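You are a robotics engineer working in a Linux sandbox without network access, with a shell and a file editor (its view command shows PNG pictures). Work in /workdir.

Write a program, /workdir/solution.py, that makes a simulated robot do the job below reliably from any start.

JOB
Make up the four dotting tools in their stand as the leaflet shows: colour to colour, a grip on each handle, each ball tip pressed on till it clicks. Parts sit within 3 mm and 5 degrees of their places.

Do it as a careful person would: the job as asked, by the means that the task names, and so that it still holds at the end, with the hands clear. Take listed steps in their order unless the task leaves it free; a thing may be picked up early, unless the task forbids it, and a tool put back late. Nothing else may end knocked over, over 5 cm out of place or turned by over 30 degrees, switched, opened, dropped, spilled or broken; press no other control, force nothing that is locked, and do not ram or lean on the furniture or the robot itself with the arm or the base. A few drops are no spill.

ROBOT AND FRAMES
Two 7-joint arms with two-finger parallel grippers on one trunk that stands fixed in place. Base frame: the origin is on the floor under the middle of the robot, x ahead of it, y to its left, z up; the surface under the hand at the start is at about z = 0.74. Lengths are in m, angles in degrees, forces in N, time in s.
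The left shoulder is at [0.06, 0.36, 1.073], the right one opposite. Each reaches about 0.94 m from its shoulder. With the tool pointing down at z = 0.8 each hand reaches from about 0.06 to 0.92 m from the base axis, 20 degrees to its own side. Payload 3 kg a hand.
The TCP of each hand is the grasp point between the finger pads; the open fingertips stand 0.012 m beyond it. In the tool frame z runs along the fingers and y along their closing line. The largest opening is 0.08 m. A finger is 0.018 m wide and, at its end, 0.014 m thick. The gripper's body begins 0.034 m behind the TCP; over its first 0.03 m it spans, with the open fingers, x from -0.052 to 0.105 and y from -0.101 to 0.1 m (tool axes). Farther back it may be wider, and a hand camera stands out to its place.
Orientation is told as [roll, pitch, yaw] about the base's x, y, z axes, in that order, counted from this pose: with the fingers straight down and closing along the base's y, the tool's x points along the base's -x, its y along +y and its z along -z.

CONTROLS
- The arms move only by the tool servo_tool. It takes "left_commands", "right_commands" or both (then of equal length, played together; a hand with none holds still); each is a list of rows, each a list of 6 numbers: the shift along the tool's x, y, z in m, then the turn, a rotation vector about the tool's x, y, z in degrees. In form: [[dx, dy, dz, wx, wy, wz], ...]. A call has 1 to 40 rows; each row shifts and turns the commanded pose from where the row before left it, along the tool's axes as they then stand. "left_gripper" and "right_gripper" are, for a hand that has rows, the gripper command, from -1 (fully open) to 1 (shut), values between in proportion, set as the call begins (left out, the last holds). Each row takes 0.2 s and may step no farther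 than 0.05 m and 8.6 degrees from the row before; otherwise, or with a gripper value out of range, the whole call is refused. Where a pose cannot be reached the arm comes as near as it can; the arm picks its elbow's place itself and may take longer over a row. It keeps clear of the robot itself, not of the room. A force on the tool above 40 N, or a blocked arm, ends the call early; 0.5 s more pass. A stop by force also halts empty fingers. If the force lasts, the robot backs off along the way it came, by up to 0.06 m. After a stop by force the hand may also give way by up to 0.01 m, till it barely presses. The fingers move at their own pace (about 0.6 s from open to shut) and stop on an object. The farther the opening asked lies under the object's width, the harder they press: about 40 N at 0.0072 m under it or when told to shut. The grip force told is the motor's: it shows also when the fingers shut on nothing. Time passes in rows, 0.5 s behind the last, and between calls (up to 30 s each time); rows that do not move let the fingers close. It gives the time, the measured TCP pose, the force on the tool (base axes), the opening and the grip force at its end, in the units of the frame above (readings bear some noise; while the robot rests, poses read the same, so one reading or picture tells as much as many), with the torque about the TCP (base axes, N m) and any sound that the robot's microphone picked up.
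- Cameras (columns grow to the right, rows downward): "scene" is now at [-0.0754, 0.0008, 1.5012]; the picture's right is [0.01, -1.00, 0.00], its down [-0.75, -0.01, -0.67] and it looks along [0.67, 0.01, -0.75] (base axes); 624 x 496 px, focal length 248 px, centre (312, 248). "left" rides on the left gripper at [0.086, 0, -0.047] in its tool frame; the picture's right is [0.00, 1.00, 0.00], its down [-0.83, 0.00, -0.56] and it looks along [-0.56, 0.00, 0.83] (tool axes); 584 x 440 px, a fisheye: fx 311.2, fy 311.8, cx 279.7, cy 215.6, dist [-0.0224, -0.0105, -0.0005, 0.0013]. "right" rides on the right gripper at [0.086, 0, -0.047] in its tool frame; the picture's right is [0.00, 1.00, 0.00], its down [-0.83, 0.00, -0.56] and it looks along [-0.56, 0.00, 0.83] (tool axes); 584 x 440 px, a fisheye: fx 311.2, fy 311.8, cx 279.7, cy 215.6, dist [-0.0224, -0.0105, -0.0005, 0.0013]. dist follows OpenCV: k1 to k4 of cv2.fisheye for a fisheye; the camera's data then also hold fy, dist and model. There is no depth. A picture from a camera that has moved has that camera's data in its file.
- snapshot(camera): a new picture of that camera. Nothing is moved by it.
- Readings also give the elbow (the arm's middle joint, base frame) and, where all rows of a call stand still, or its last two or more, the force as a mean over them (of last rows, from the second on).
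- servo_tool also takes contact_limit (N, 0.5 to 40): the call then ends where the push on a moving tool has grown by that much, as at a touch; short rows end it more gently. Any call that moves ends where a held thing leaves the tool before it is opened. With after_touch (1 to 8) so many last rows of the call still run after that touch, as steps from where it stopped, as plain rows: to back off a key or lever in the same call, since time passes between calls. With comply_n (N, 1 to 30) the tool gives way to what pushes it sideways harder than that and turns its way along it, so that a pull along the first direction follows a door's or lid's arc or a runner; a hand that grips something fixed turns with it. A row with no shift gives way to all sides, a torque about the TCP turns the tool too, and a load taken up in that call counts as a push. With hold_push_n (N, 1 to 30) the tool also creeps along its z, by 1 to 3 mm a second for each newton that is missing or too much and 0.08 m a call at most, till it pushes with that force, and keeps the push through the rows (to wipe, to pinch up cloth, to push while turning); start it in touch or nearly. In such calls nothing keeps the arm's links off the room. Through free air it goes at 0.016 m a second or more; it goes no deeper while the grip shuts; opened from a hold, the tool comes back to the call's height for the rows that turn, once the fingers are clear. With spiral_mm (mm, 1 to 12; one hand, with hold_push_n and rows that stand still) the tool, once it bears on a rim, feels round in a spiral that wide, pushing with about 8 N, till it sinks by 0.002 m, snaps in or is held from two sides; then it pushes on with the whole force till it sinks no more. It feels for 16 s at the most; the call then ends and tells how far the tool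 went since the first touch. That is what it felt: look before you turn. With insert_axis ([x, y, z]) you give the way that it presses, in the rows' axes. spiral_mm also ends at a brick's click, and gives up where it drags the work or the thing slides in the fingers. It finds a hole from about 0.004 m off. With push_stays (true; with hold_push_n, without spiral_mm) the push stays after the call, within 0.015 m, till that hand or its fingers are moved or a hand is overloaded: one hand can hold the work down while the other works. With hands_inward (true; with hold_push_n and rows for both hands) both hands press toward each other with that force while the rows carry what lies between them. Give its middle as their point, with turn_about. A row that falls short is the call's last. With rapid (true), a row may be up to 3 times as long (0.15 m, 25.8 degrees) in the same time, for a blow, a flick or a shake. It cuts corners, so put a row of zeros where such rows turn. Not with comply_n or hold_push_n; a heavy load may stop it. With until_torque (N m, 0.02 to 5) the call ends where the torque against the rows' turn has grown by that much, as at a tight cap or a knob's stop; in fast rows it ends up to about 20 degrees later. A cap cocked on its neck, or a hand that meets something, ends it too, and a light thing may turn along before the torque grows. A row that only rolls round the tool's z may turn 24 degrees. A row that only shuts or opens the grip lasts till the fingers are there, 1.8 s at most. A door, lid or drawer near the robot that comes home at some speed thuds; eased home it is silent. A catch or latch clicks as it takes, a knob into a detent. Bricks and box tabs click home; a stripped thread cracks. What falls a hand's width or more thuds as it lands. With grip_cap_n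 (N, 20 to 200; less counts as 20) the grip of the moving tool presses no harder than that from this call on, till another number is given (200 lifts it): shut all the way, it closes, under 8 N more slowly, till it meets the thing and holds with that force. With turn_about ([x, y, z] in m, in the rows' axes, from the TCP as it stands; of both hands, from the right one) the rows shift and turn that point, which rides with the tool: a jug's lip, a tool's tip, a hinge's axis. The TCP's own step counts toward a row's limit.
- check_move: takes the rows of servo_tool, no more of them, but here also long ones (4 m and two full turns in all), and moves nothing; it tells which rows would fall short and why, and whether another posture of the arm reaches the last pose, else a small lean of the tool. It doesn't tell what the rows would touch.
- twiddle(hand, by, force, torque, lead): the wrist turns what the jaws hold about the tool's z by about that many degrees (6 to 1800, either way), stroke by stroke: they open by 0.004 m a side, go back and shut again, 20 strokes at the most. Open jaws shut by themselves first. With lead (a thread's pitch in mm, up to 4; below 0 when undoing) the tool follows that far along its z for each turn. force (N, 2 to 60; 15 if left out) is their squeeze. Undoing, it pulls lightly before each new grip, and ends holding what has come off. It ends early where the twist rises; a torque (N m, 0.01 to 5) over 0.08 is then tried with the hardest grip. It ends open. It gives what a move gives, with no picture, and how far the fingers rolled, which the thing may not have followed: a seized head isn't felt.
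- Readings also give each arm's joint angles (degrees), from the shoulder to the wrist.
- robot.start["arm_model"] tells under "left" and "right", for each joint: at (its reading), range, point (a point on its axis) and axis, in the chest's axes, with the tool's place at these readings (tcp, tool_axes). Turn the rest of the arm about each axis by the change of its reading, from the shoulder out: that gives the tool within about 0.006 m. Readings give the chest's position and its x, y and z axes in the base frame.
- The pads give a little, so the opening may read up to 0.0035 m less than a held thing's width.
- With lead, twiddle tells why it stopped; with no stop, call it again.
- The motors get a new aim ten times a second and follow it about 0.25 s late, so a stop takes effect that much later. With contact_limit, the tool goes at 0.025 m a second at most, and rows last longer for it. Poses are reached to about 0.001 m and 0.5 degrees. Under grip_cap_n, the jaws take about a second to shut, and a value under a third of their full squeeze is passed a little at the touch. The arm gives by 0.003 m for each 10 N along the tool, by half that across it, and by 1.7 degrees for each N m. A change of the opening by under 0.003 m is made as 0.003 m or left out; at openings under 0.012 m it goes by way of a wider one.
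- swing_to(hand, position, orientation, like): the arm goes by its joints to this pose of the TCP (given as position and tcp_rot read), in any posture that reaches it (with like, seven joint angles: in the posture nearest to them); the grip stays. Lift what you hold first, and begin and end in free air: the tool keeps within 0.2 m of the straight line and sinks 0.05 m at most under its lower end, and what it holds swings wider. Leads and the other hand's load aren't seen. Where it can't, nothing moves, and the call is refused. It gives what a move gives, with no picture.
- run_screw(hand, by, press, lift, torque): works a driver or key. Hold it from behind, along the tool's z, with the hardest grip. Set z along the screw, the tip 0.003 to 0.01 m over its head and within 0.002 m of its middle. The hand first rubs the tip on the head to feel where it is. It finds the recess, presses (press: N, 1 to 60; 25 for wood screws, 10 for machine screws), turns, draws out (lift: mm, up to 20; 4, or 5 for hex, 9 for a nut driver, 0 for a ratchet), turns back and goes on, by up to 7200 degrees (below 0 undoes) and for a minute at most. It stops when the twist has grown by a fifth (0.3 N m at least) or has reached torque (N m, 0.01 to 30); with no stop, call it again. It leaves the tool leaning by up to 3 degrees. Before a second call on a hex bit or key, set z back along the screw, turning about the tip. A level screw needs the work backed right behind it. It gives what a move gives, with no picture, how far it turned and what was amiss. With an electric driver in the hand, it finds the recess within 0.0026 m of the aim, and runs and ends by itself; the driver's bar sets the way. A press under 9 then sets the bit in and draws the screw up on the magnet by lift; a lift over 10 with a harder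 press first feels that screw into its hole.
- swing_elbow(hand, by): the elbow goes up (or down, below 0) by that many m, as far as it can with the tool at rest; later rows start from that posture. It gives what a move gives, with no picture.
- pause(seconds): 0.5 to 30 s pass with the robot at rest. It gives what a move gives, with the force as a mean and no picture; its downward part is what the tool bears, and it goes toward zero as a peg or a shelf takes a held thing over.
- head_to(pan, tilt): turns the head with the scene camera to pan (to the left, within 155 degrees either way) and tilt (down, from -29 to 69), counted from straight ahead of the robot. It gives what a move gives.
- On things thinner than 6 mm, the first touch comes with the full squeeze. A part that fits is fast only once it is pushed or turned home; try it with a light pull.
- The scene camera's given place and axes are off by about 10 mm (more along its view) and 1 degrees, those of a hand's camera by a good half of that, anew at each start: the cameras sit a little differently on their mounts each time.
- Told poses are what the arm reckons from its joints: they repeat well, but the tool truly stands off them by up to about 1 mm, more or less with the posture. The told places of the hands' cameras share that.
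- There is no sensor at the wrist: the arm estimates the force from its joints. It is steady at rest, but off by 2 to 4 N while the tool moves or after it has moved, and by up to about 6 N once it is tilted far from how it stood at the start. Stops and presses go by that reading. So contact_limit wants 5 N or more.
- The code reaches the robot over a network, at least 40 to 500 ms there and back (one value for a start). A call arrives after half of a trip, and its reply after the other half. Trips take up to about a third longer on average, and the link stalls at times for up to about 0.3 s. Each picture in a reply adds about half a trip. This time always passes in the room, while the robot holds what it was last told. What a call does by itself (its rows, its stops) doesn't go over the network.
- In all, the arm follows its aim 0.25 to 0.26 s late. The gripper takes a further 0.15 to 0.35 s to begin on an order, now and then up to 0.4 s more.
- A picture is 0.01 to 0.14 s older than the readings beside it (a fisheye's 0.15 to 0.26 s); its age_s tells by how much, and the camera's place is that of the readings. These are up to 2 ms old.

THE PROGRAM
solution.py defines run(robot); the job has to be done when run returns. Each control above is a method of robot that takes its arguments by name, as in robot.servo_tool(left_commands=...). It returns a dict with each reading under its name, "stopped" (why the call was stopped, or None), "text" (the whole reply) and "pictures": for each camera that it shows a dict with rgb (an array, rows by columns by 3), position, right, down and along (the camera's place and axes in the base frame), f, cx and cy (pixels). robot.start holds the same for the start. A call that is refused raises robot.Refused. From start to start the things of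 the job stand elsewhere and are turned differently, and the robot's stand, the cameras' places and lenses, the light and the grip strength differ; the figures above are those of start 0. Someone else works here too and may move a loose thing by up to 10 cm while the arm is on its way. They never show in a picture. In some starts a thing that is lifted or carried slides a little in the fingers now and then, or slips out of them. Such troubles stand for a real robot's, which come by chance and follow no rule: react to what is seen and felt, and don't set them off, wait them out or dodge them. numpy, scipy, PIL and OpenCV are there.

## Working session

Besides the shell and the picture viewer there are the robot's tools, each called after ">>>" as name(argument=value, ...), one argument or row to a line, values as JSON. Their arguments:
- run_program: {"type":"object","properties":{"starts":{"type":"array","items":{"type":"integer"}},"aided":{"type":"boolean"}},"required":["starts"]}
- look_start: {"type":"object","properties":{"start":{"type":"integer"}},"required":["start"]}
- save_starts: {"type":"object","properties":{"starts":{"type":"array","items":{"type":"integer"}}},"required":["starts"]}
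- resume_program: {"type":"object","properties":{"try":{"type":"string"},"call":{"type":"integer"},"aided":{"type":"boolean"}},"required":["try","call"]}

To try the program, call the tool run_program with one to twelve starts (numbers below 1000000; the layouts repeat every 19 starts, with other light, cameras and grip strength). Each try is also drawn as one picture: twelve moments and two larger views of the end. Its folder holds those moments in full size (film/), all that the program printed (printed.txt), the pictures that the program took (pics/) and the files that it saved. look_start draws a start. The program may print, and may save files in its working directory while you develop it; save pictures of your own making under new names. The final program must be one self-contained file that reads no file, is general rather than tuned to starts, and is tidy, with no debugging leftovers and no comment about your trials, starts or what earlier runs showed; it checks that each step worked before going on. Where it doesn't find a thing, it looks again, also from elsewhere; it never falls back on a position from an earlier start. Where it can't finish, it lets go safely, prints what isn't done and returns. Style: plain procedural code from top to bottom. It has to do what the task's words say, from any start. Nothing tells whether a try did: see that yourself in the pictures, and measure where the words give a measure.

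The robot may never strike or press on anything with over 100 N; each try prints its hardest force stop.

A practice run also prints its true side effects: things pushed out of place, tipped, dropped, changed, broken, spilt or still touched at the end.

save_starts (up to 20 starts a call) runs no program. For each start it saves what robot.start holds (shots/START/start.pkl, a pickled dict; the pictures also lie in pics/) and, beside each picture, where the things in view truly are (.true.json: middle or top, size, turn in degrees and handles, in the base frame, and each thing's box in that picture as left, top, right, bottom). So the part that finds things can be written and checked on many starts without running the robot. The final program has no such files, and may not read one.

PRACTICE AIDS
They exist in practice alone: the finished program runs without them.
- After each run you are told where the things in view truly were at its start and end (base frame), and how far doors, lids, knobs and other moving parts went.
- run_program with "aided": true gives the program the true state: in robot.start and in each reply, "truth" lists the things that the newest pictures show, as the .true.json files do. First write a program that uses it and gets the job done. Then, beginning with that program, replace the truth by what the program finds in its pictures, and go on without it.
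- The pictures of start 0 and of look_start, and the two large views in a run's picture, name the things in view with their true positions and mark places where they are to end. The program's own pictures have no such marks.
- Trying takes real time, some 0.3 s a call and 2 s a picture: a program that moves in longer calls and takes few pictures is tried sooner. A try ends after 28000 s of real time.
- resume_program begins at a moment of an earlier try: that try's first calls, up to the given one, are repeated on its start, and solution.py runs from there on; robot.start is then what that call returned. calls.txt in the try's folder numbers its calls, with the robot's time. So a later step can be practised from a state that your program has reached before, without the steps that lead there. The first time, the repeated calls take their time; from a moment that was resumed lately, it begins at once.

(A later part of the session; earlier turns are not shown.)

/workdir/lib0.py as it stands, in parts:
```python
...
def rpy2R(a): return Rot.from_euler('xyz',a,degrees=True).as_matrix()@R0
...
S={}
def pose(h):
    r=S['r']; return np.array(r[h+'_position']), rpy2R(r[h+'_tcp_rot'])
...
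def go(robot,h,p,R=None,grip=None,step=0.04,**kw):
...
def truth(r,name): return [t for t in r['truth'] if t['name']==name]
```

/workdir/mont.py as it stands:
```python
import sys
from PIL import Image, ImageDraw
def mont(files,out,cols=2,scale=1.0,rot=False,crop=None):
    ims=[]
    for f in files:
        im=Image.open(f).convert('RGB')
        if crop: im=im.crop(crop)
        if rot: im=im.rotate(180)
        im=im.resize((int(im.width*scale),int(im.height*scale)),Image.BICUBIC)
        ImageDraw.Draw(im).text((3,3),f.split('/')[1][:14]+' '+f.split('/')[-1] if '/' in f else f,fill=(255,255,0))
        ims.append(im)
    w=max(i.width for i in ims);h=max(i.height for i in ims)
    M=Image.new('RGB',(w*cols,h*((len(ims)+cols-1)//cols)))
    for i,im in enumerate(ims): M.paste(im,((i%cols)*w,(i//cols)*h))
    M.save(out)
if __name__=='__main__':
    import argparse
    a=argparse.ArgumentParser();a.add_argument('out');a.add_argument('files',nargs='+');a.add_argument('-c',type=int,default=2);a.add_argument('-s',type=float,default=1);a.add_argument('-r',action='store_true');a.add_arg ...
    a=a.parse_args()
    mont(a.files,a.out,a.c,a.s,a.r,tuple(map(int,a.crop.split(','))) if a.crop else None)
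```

View /workdir/pics/a.png

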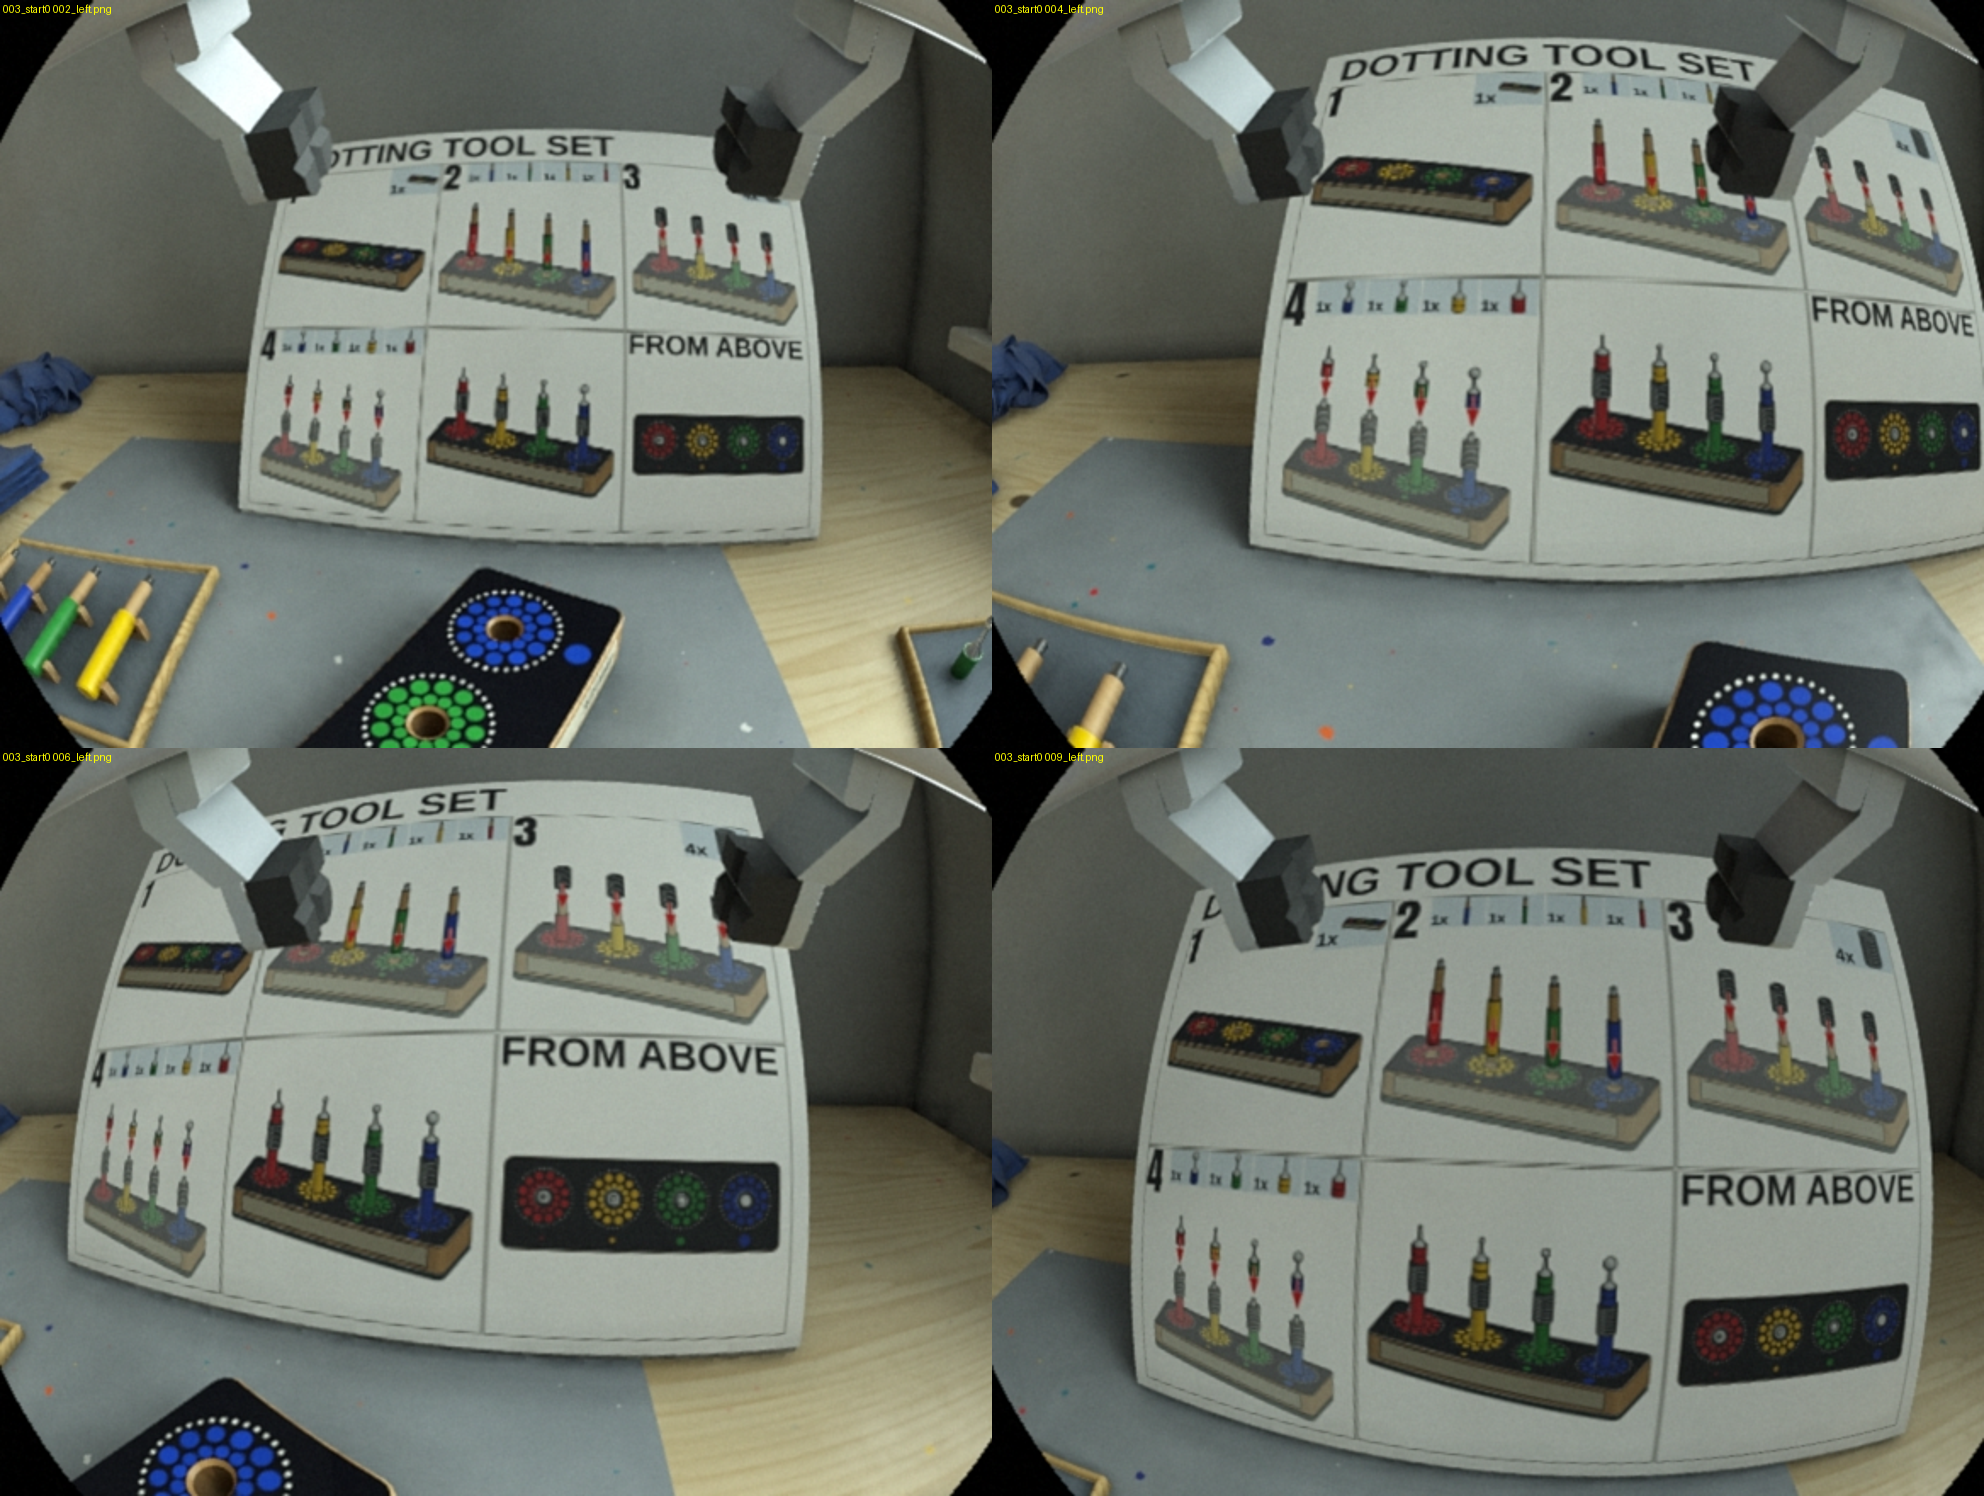

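View /workdir/pics/b.png

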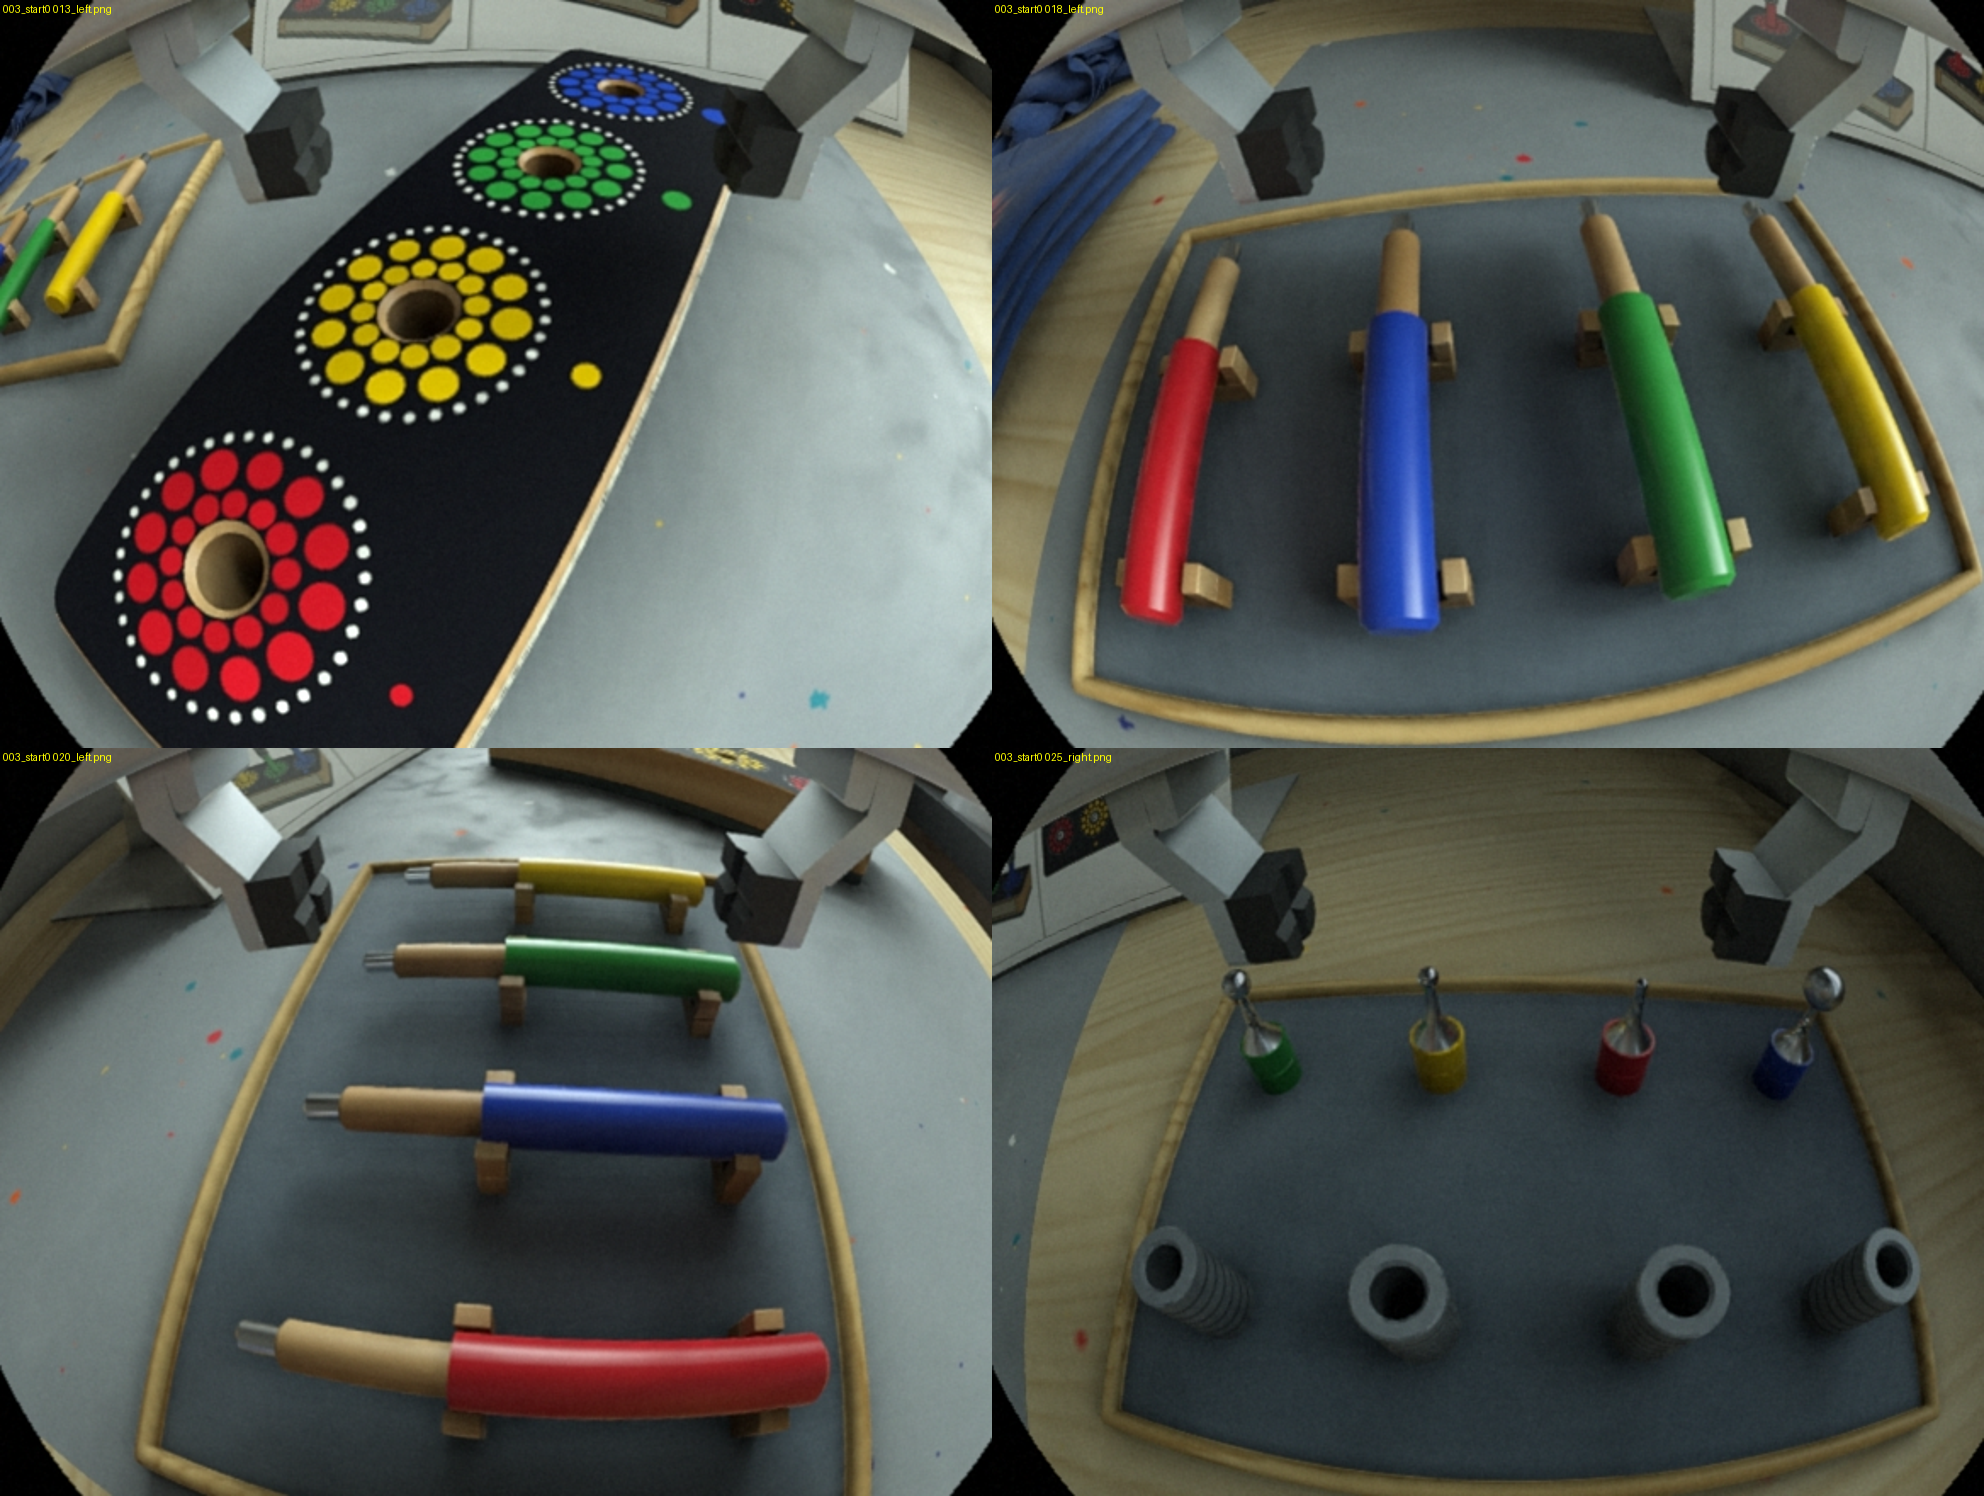

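```bash
cd /workdir; cat > body.py <<'E'
def run(robot):
    S['r']=robot.start
    T=robot.start['truth']
    # pad views
    go(robot,'right',[0.5,-0.2,1.0],rpy2R([0,0,0]))
    RL=rpy2R([0,-45,-90])
    go(robot,'left',[0.5,0.0,0.92],RL)
    up=-RL[:,0]
    z=-up
    x=np.array([-1.,0,0]); RR=np.column_stack([x,np.cross(z,x),z])
    pl=np.array([0.5,0,0.92])
    go(robot,'right',pl+up*0.12,RR);robot.snapshot(camera='right');robot.snapshot(camera='left')
    go(robot,'right',pl+up*0.07,RR);robot.snapshot(camera='right');robot.snapshot(camera='left')
    go(robot,'right',pl+up*0.049,RR,grip=0.5);robot.snapshot(camera='right');robot.snapshot(camera='left');robot.snapshot(camera='scene')
    go(robot,'left',pl,RL,grip=0.6);robot.pause(seconds=0.5);robot.snapshot(camera='right');robot.snapshot(camera='left')
    go(robot,'left',pl,RL,grip=1);r=robot.pause(seconds=0.5);robot.snapshot(camera='right');robot.snapshot(camera='left')
    print(r['text'])
    go(robot,'right',pl+up*0.15,RR)
    go(robot,'left',[0.45,0.35,1.0],rpy2R([0,0,0]))
    go(robot,'right',[0.55,-0.05,0.9],rpy2R([0,0,0]))
    for d in [[0,0,0]]*2+[[0.0003,0,0]]*5+[[-0.0003,0,0]]*5+[[0,0.0003,0]]*5+[[0,-0.0003,0]]*5+[[0,0,0.01]]*3+[[0,0,-0.01]]*3:
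        r=robot.servo_tool(right_commands=[d+[0,0,0]]);S['r']=r
        print(d,r['t'],r['right_position'],r['right_tcp_rot'],r['right_contact_force'])
    # drag
    c=np.array([0.604,0.046,0.82])
    R=rpy2R([0,0,62])
    go(robot,'right',c,R,grip=-0.2)
    go(robot,'right',c-[0,0,0.025],R)
    r=go(robot,'right',c-[0,0,0.04],R,contact_limit=6);print(r['text'])
    robot.snapshot(camera='right')
    p,_=pose('right')
    r=go(robot,'right',p+[-0.06,-0.04,0],R,step=0.005,hold_push_n=15);print(r['text'])
    r=robot.snapshot(camera='right');print(truth(r,'tool stand'))
    p,_=pose('right')
    r=go(robot,'right',p,rpy2R([0,0,22]),step=0.005,hold_push_n=15);print(r['text'])
    r=robot.snapshot(camera='right');print(truth(r,'tool stand'))
    go(robot,'right',p+[0,0,0.1])
    r=robot.snapshot(camera='right');print(truth(r,'tool stand'))
E
cat lib0.py body.py > solution.py
```

```text
(no output)
```

>>> run_program(
  starts=[0],
  aided=true,
)

```text
start 0: the program ran to its end; ended at 53 s after 61 calls; force stops 1, the hardest at 40 N; side effects: none; picture: runs/004_start0/film.png
truly, at the start (base frame, m): tool stand middle [0.604, 0.046, 0.759], turned -28.0 degrees; red tool handle middle [0.648, 0.373, 0.758], turned 96.0 degrees; grey finger grip middle [0.56, -0.218, 0.76], turned -105.0 degrees; yellow tool handle middle [0.663, 0.224, 0.758], turned 96.0 degrees; grey finger grip middle [0.547, -0.267, 0.76], turned -105.0 degrees; green tool handle middle [0.658, 0.273, 0.758], turned 96.0 degrees; grey finger grip middle [0.534, -0.315, 0.76], turned -105.0 degrees; blue tool handle middle [0.653, 0.323, 0.758], turned 96.0 degrees; grey finger grip middle [0.52, -0.363, 0.76], turned -105.0 degrees; red ball tip middle [0.601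, -0.333, 0.763], turned 75.0 degrees; yellow ball tip middle [0.614, -0.285, 0.764], turned 75.0 degrees; green ball tip middle [0.627, -0.237, 0.766], turned 75.0 degrees; blue ball tip middle [0.588, -0.382, 0.768], turned 75.0 degrees; tip tray middle [0.574, -0.3, 0.745], turned -105.0 degrees; handle tray middle [0.66, 0.298, 0.749], turned -84.0 degrees; leaflet middle [0.891, -0.004, 0.873], turned -96.0 degrees
truly, at the end (base frame, m): tool stand middle [0.605, 0.048, 0.759], turned -29.0 degrees; red tool handle middle [0.648, 0.373, 0.758], turned 96.0 degrees; grey finger grip middle [0.56, -0.218, 0.76], turned -105.0 degrees; yellow tool handle middle [0.663, 0.224, 0.758], turned 96.0 degrees; grey finger grip middle [0.547, -0.267, 0.76], turned -105.0 degrees; green tool handle middle [0.658, 0.273, 0.758], turned 96.0 degrees; grey finger grip middle [0.534, -0.315, 0.76], turned -105.0 degrees; blue tool handle middle [0.653, 0.323, 0.758], turned 96.0 degrees; grey finger grip middle [0.52, -0.363, 0.76], turned -105.0 degrees; red ball tip middle [0.601, -0.333, 0.763], turned 75.0 degrees; yellow ball tip middle [0.614, -0.285, 0.764], turned 75.0 degrees; green ball tip middle [0.627, -0.237, 0.766], turned 75.0 degrees; blue ball tip middle [0.588, -0.382, 0.768], turned 75.0 degrees; yellow fabric paint middle [0.56, 0.5, 0.779], turned -60.0 degrees; pink fabric paint middle [0.56, 0.565, 0.779], turned -75.0 degrees; fabric paint caddy middle [0.475, 0.57, 0.753], turned -90.0 degrees
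_width: 0.0
left_gripper_force: 30.8
left_joint angles: [-13.3, -22.7, 14.9, 152.9, 7.6, 49.2, -4.6]
left_elbow: [0.0181, 0.328, 1.395]
right_position: [0.5437, 0.0064, 0.7781]
right_tcp_rot: [-0.1, 0.0, 62.0]
right_contact_force: [-0.9, -1.5, -1.2]
right_wrist_torque: [0.13, -0.12, 0.0]
right_grip_width: 0.0476
right_gripper_force: 0.1
right_joint angles: [24.7, 37.7, 12.0, 112.9, -14.5, 30.8, -15.2]
right_elbow: [0.286, -0.2368, 1.2741]
right joints allow a turn about the tool's z of: [180.0, -220.0]
chest position: [-0.0002, -0.0001, 1.0732]
chest axes: [[1.0, 0.0, 0.0001], [0.0, 1.0, 0.0], [-0.0001, 0.0, 1.0]]
head pan, tilt: [0.6, 48.3]
[{'name': 'tool stand', 'centre': [0.604, 0.046, 0.759], 'size': [0.25, 0.08, 0.038], 'yaw': -28.0, 'tilt': 0, 'foot_top_z': [0.74, 0.778]}]
go right [0.5437 0.0064 0.7781] err [ -1.8  -1.5 -18.5] [ 1.02  0.23 15.2 ] stopped in row 6 (right hand): the force on the tool passed its limit at 40 N (the readings are from after the stop); the commanded pose is now the measured one [28.8, 39.3, 7.7, 113.0, -8.3, 27.9, 4.9] []
t: 51.4
left_position: [0.4508, 0.3502, 1.0006]
left_tcp_rot: [0.0, -0.2, -0.3]
left_contact_force: [0.3, -0.8, -0.3]
left_wrist_torque: [0.24, -0.02, -0.18]
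left_grip_width: 0.0
left_gripper_force: 30.7
left_joint angles: [-13.3, -22.7, 14.9, 152.9, 7.6, 49.2, -4.6]
left_elbow: [0.0181, 0.328, 1.395]
right_position: [0.5419, 0.0049, 0.7596]
right_tcp_rot: [1.0, -0.3, 37.2]
right_contact_force: [-1.6, -0.5, -0.3]
right_wrist_torque: [-0.08, -0.25, -0.05]
right_grip_width: 0.0476
right_gripper_force: 0.0
right_joint angles: [28.8, 39.3, 7.7, 113.0, -8.3, 27.9, 4.9]
right_elbow: [0.2861, -0.2229, 1.2661]
right joints allow a turn about the tool's z of: [150.0, -250.0]
chest position: [-0.0001, 0.0001, 1.0732]
chest axes: [[1.0, 0.0001, 0.0], [-0.0001, 1.0, -0.0002], [0.0, 0.0002, 1.0]]
head pan, tilt: [0.6, 48.3]
stops so far: 1, the hardest at 40 N
stopped in row 6 (right hand): the force on the tool passed its limit at 40 N (the readings are from after the stop); the commanded pose is now the measured one
[{'name': 'tool stand', 'centre': [0.605, 0.048, 0.759], 'size': [0.25, 0.08, 0.038], 'yaw': -29.0, 'tilt': 0, 'foot_top_z': [0.74, 0.778]}]
go right [0.5437 0.0064 0.8781] err [-0.2  0.6 -0.1] [-0.22 -0.04 -0.1 ] None [27.0, 25.2, 10.3, 115.0, -5.6, 40.0, 3.6] []
[{'name': 'tool stand', 'centre': [0.605, 0.048, 0.759], 'size': [0.25, 0.08, 0.038], 'yaw': -29.0, 'tilt': 0, 'foot_top_z': [0.74, 0.778]}]
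```

```bash
cd /workdir; grep -E '^go|^\[|right_contact|right_position|hold|push' runs/004_start0/printed.txt | cut -c1-250; ls runs/004_start0/pics/*.png | tr '\n' ' '; P=runs/004_start0/pics; python3 mont.py pics/a.png $(ls $P/*.png | sed -n 4,15p) -c 3 -s 1.1
```

```text
go right [ 0.5 -0.2  1. ] err [-0.1 -0.3  0.2] [-0.1  0.   0. ] None [9.6, -8.4, 10.3, 139.3, 1.8, 48.9, 18.7] []
go left [0.5  0.   0.92] err [-0.9 -0.8  0.6] [-0.1  0.  -0.2] None [20.6, 13.1, 14.1, 131.2, 78.2, 34.0, -123.9] []
go right [ 0.5    -0.0849  1.0049] err [1.  0.1 0.5] [ 0.1 -0.  -0.1] None [18.2, -3.2, 5.0, 138.5, 65.7, 46.0, -25.6] []
go right [ 0.5    -0.0495  0.9695] err [-0.1 -0.1 -1.4] [ 0.   0.1 -0. ] None [20.7, 3.3, 7.6, 136.4, 71.5, 40.7, -29.2] []
go right [ 0.5    -0.0346  0.9546] err [-0.7  0.1  0.4] [ 0.  -0.   0.2] None [21.6, 5.9, 8.6, 135.1, 73.5, 38.9, -30.5] []
go left [0.5  0.   0.92] err [ 0.   0.6 -1. ] [ 0.3   0.14 -0.14] None [20.6, 13.2, 14.0, 131.1, 77.7, 33.7, -123.5] []
go left [0.5  0.   0.92] err [-0.2 -0.2  0. ] [-0.2   0.14  0.36] None [20.6, 13.2, 14.1, 131.2, 78.8, 33.6, -124.0] []
right_position: [0.4995, -0.0347, 0.9552]
right_contact_force: [-2.5, -0.6, 0.5]
go right [ 0.5    -0.1061  1.0261] err [-0.2  0.5 -0.6] [ 0.  -0.1 -0. ] None [16.5, -6.8, 3.7, 139.5, 62.4, 49.0, -23.7] []
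go left [0.45 0.35 1.  ] err [ 0.2  0.6 -0.1] [-0.  -0.2 -0.1] None [-13.3, -22.7, 15.0, 153.0, 7.5, 49.1, -4.5] []
go right [ 0.55 -0.05  0.9 ] err [ 0.6 -0.4  0. ] [-0.2  0.  -0.5] None [29.6, 18.9, 2.7, 120.6, -1.6, 40.7, 33.9] []
[0, 0, 0] 21.8 [0.5505, -0.0506, 0.9002] [-0.1, 0.0, -0.5] [-1.6, -1.3, 0.6]
[0, 0, 0] 22.5 [0.5505, -0.0506, 0.9002] [-0.1, 0.0, -0.5] [-1.7, -1.3, 0.6]
[0.0003, 0, 0] 23.2 [0.5505, -0.0506, 0.9001] [-0.1, 0.0, -0.5] [-1.7, -1.2, 0.7]
[0.0003, 0, 0] 24.0 [0.5495, -0.0505, 0.8999] [-0.1, 0.0, -0.5] [-0.1, -1.1, 0.7]
[0.0003, 0, 0] 24.7 [0.5495, -0.0506, 0.9] [-0.1, 0.0, -0.5] [-0.1, -1.0, 0.6]
[0.0003, 0, 0] 25.5 [0.5495, -0.0506, 0.9] [-0.1, 0.0, -0.5] [-0.2, -1.1, 0.7]
[0.0003, 0, 0] 26.2 [0.5487, -0.0507, 0.9003] [-0.1, 0.0, -0.5] [-0.4, -1.4, -0.7]
[-0.0003, 0, 0] 27.0 [0.549, -0.0509, 0.9001] [-0.1, 0.0, -0.5] [-0.5, -1.5, -0.7]
[-0.0003, 0, 0] 27.7 [0.549, -0.0509, 0.9001] [-0.1, 0.0, -0.5] [-0.4, -1.6, -0.6]
[-0.0003, 0, 0] 28.4 [0.5499, -0.0508, 0.9002] [-0.1, 0.0, -0.5] [-0.5, -0.9, 0.2]
[-0.0003, 0, 0] 29.2 [0.5498, -0.0508, 0.9001] [-0.1, 0.0, -0.5] [-0.6, -1.0, 0.3]
[-0.0003, 0, 0] 29.9 [0.5498, -0.0508, 0.9002] [-0.1, 0.0, -0.5] [-0.5, -1.0, 0.2]
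[0, 0.0003, 0] 30.7 [0.5498, -0.0508, 0.9002] [-0.1, 0.0, -0.5] [-0.5, -1.0, 0.2]
[0, 0.0003, 0] 31.4 [0.5499, -0.0497, 0.9002] [-0.1, 0.0, -0.5] [-1.3, -1.6, -0.1]
[0, 0.0003, 0] 32.2 [0.5499, -0.0498, 0.9001] [-0.1, 0.0, -0.5] [-1.3, -1.6, -0.1]
[0, 0.0003, 0] 32.9 [0.5499, -0.0498, 0.9002] [-0.1, 0.0, -0.5] [-1.3, -1.7, -0.1]
[0, 0.0003, 0] 33.7 [0.5499, -0.0498, 0.9002] [-0.1, 0.0, -0.5] [-1.3, -1.7, -0.2]
[0, -0.0003, 0] 34.4 [0.5499, -0.0498, 0.9002] [-0.1, 0.0, -0.5] [-1.3, -1.7, -0.1]
[0, -0.0003, 0] 35.1 [0.5499, -0.0498, 0.9002] [-0.1, 0.0, -0.5] [-1.3, -1.7, -0.2]
[0, -0.0003, 0] 35.9 [0.5499, -0.0498, 0.9002] [-0.1, 0.0, -0.5] [-1.3, -1.8, -0.1]
[0, -0.0003, 0] 36.6 [0.5499, -0.0498, 0.9002] [-0.1, 0.0, -0.5] [-1.3, -1.7, -0.1]
[0, -0.0003, 0] 37.4 [0.55, -0.0508, 0.9003] [-0.1, 0.0, -0.5] [-0.9, -1.2, 0.5]
[0, 0, 0.01] 38.1 [0.55, -0.0508, 0.8905] [-0.1, 0.0, -0.5] [-0.4, -2.6, -0.7]
[0, 0, 0.01] 38.9 [0.55, -0.0506, 0.8803] [-0.1, 0.0, -0.5] [-0.6, -1.1, 0.3]
[0, 0, 0.01] 39.6 [0.5505, -0.0505, 0.8705] [-0.1, 0.0, -0.5] [-1.6, -1.0, 0.1]
[0, 0, -0.01] 40.4 [0.55, -0.0507, 0.8798] [-0.1, 0.0, -0.5] [-2.4, -1.9, 0.0]
[0, 0, -0.01] 41.1 [0.5504, -0.0506, 0.8901] [-0.1, -0.1, -0.5] [-0.3, -2.7, -2.0]
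[0, 0, -0.01] 41.9 [0.55, -0.0507, 0.9004] [-0.1, 0.0, -0.5] [-1.4, -2.4, -1.5]
go right [0.604 0.046 0.82 ] err [-0.1  0.4  0. ] [0.09 0.18 0.4 ] None [25.1, 42.5, 13.1, 95.7, -12.6, 43.4, -18.2] []
go right [0.604 0.046 0.795] err [0.1 0.3 0.1] [ 0.09 -0.05 -0.3 ] None [25.8, 45.2, 12.3, 95.2, -13.2, 41.0, -17.1] []
go right [0.604 0.046 0.78 ] err [ 0.7  0.2 10.5] [ 0.09 -0.05  0.  ] stopped in row 1 (right hand): the force on the tool changed by as much as was asked; the commanded pose now lies on the row's line, as far along as the tool got [25.8, 45.7, 12.2,
right_position: [0.6047, 0.0462, 0.7905]
right_contact_force: [-0.5, -1.0, -0.3]
go right [0.5447 0.0062 0.7905] err [ -1.    0.2 -12.4] [-0.05 -0.09  0.  ] None [24.7, 37.7, 12.0, 112.9, -14.5, 30.8, -15.2] []
right_position: [0.5437, 0.0064, 0.7781]
right_contact_force: [-0.9, -1.5, -1.2]
[{'name': 'tool stand', 'centre': [0.604, 0.046, 0.759], 'size': [0.25, 0.08, 0.038], 'yaw': -28.0, 'tilt': 0, 'foot_top_z': [0.74, 0.778]}]
go right [0.5437 0.0064 0.7781] err [ -1.8  -1.5 -18.5] [ 1.02  0.23 15.2 ] stopped in row 6 (right hand): the force on the tool passed its limit at 40 N (the readings are from after the stop); the commanded pose is now the measured one [28.8, 39.3, 
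right_position: [0.5419, 0.0049, 0.7596]
right_contact_force: [-1.6, -0.5, -0.3]
[{'name': 'tool stand', 'centre': [0.605, 0.048, 0.759], 'size': [0.25, 0.08, 0.038], 'yaw': -29.0, 'tilt': 0, 'foot_top_z': [0.74, 0.778]}]
go right [0.5437 0.0064 0.8781] err [-0.2  0.6 -0.1] [-0.22 -0.04 -0.1 ] None [27.0, 25.2, 10.3, 115.0, -5.6, 40.0, 3.6] []
[{'name': 'tool stand', 'centre': [0.605, 0.048, 0.759], 'size': [0.25, 0.08, 0.038], 'yaw': -29.0, 'tilt': 0, 'foot_top_z': [0.74, 0.778]}]
runs/004_start0/pics/000_left.png runs/004_start0/pics/000_right.png runs/004_start0/pics/000_scene.png runs/004_start0/pics/005_right.png runs/004_start0/pics/006_left.png runs/004_start0/pics/008_right.png runs/004_start0/pics/009_left.png runs/004_start0/pics/011_right.png runs/004_start0/pics/012_left.png runs/004_start0/pics/013_scene.png runs/004_start0/pics/016_right.png runs/004_start0/pics/017_left.png runs/004_start0/pics/020_right.png runs/004_start0/pics/021_left.png runs/004_start0/pics/062_right.png runs/004_start0/pics/065_right.png runs/004_start0/pics/067_right.png runs/004_start0/pics/069_right.png 
```

View /workdir/pics/a.png

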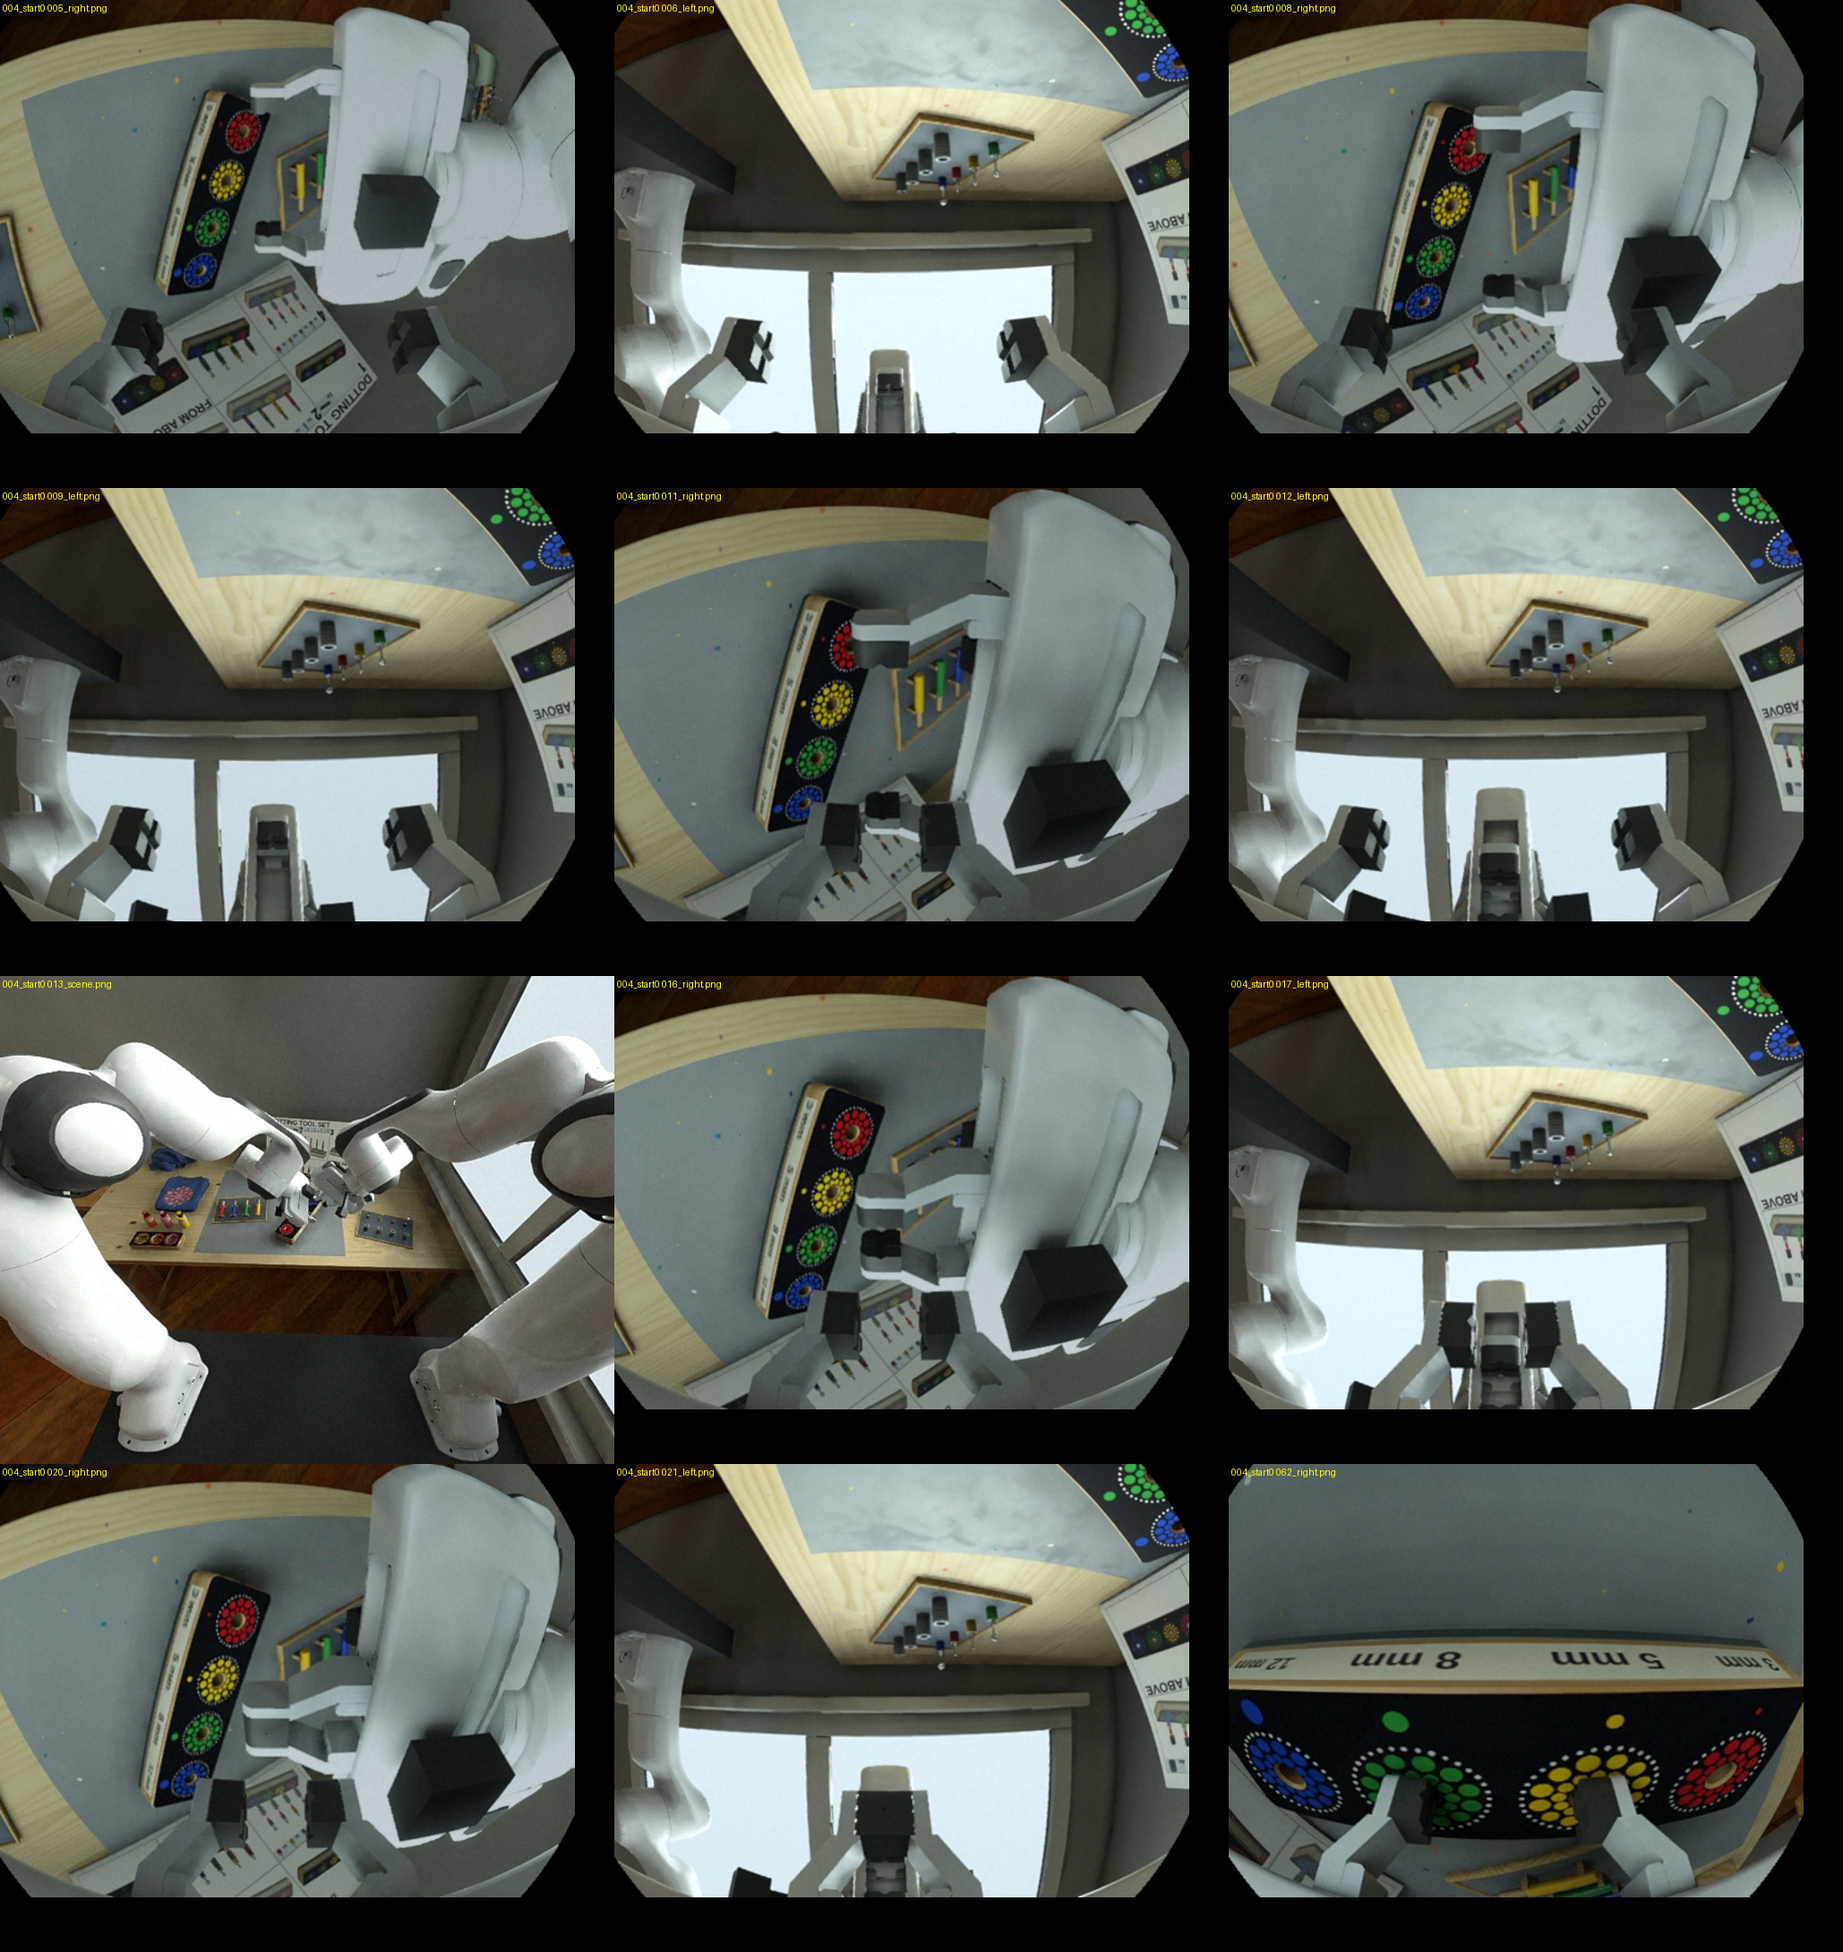

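```bash
cd /workdir; cat > zoom.py <<'E'
import sys
from PIL import Image
import numpy as np
def zoom(items,out,s=6,cols=3,gamma=0.6):
    ims=[]
    for f,box in items:
        im=Image.open(f).convert('RGB').crop(box)
        im=Image.fromarray((255*(np.array(im)/255.)**gamma).astype('uint8')).resize((im.width*s,im.height*s),Image.BICUBIC)
        ims.append(im)
    w=max(i.width for i in ims);h=max(i.height for i in ims)
    M=Image.new('RGB',(w*cols,h*((len(ims)+cols-1)//cols)))
    for i,im in enumerate(ims): M.paste(im,((i%cols)*w,(i//cols)*h))
    M.save(out)
E
python3 -c "
from zoom import *
P='runs/004_start0/pics/'
zoom([(P+'006_left.png',(90,310,180,400)),(P+'006_left.png',(375,310,465,400)),(P+'009_left.png',(235,315,325,405)),(P+'008_right.png',(245,260,335,350)),(P+'016_right.png',(235,220,325,310)),(P+'017_left.png',(230,310,320,400))],'pics/a.png')"
```

```text
(no output)
```

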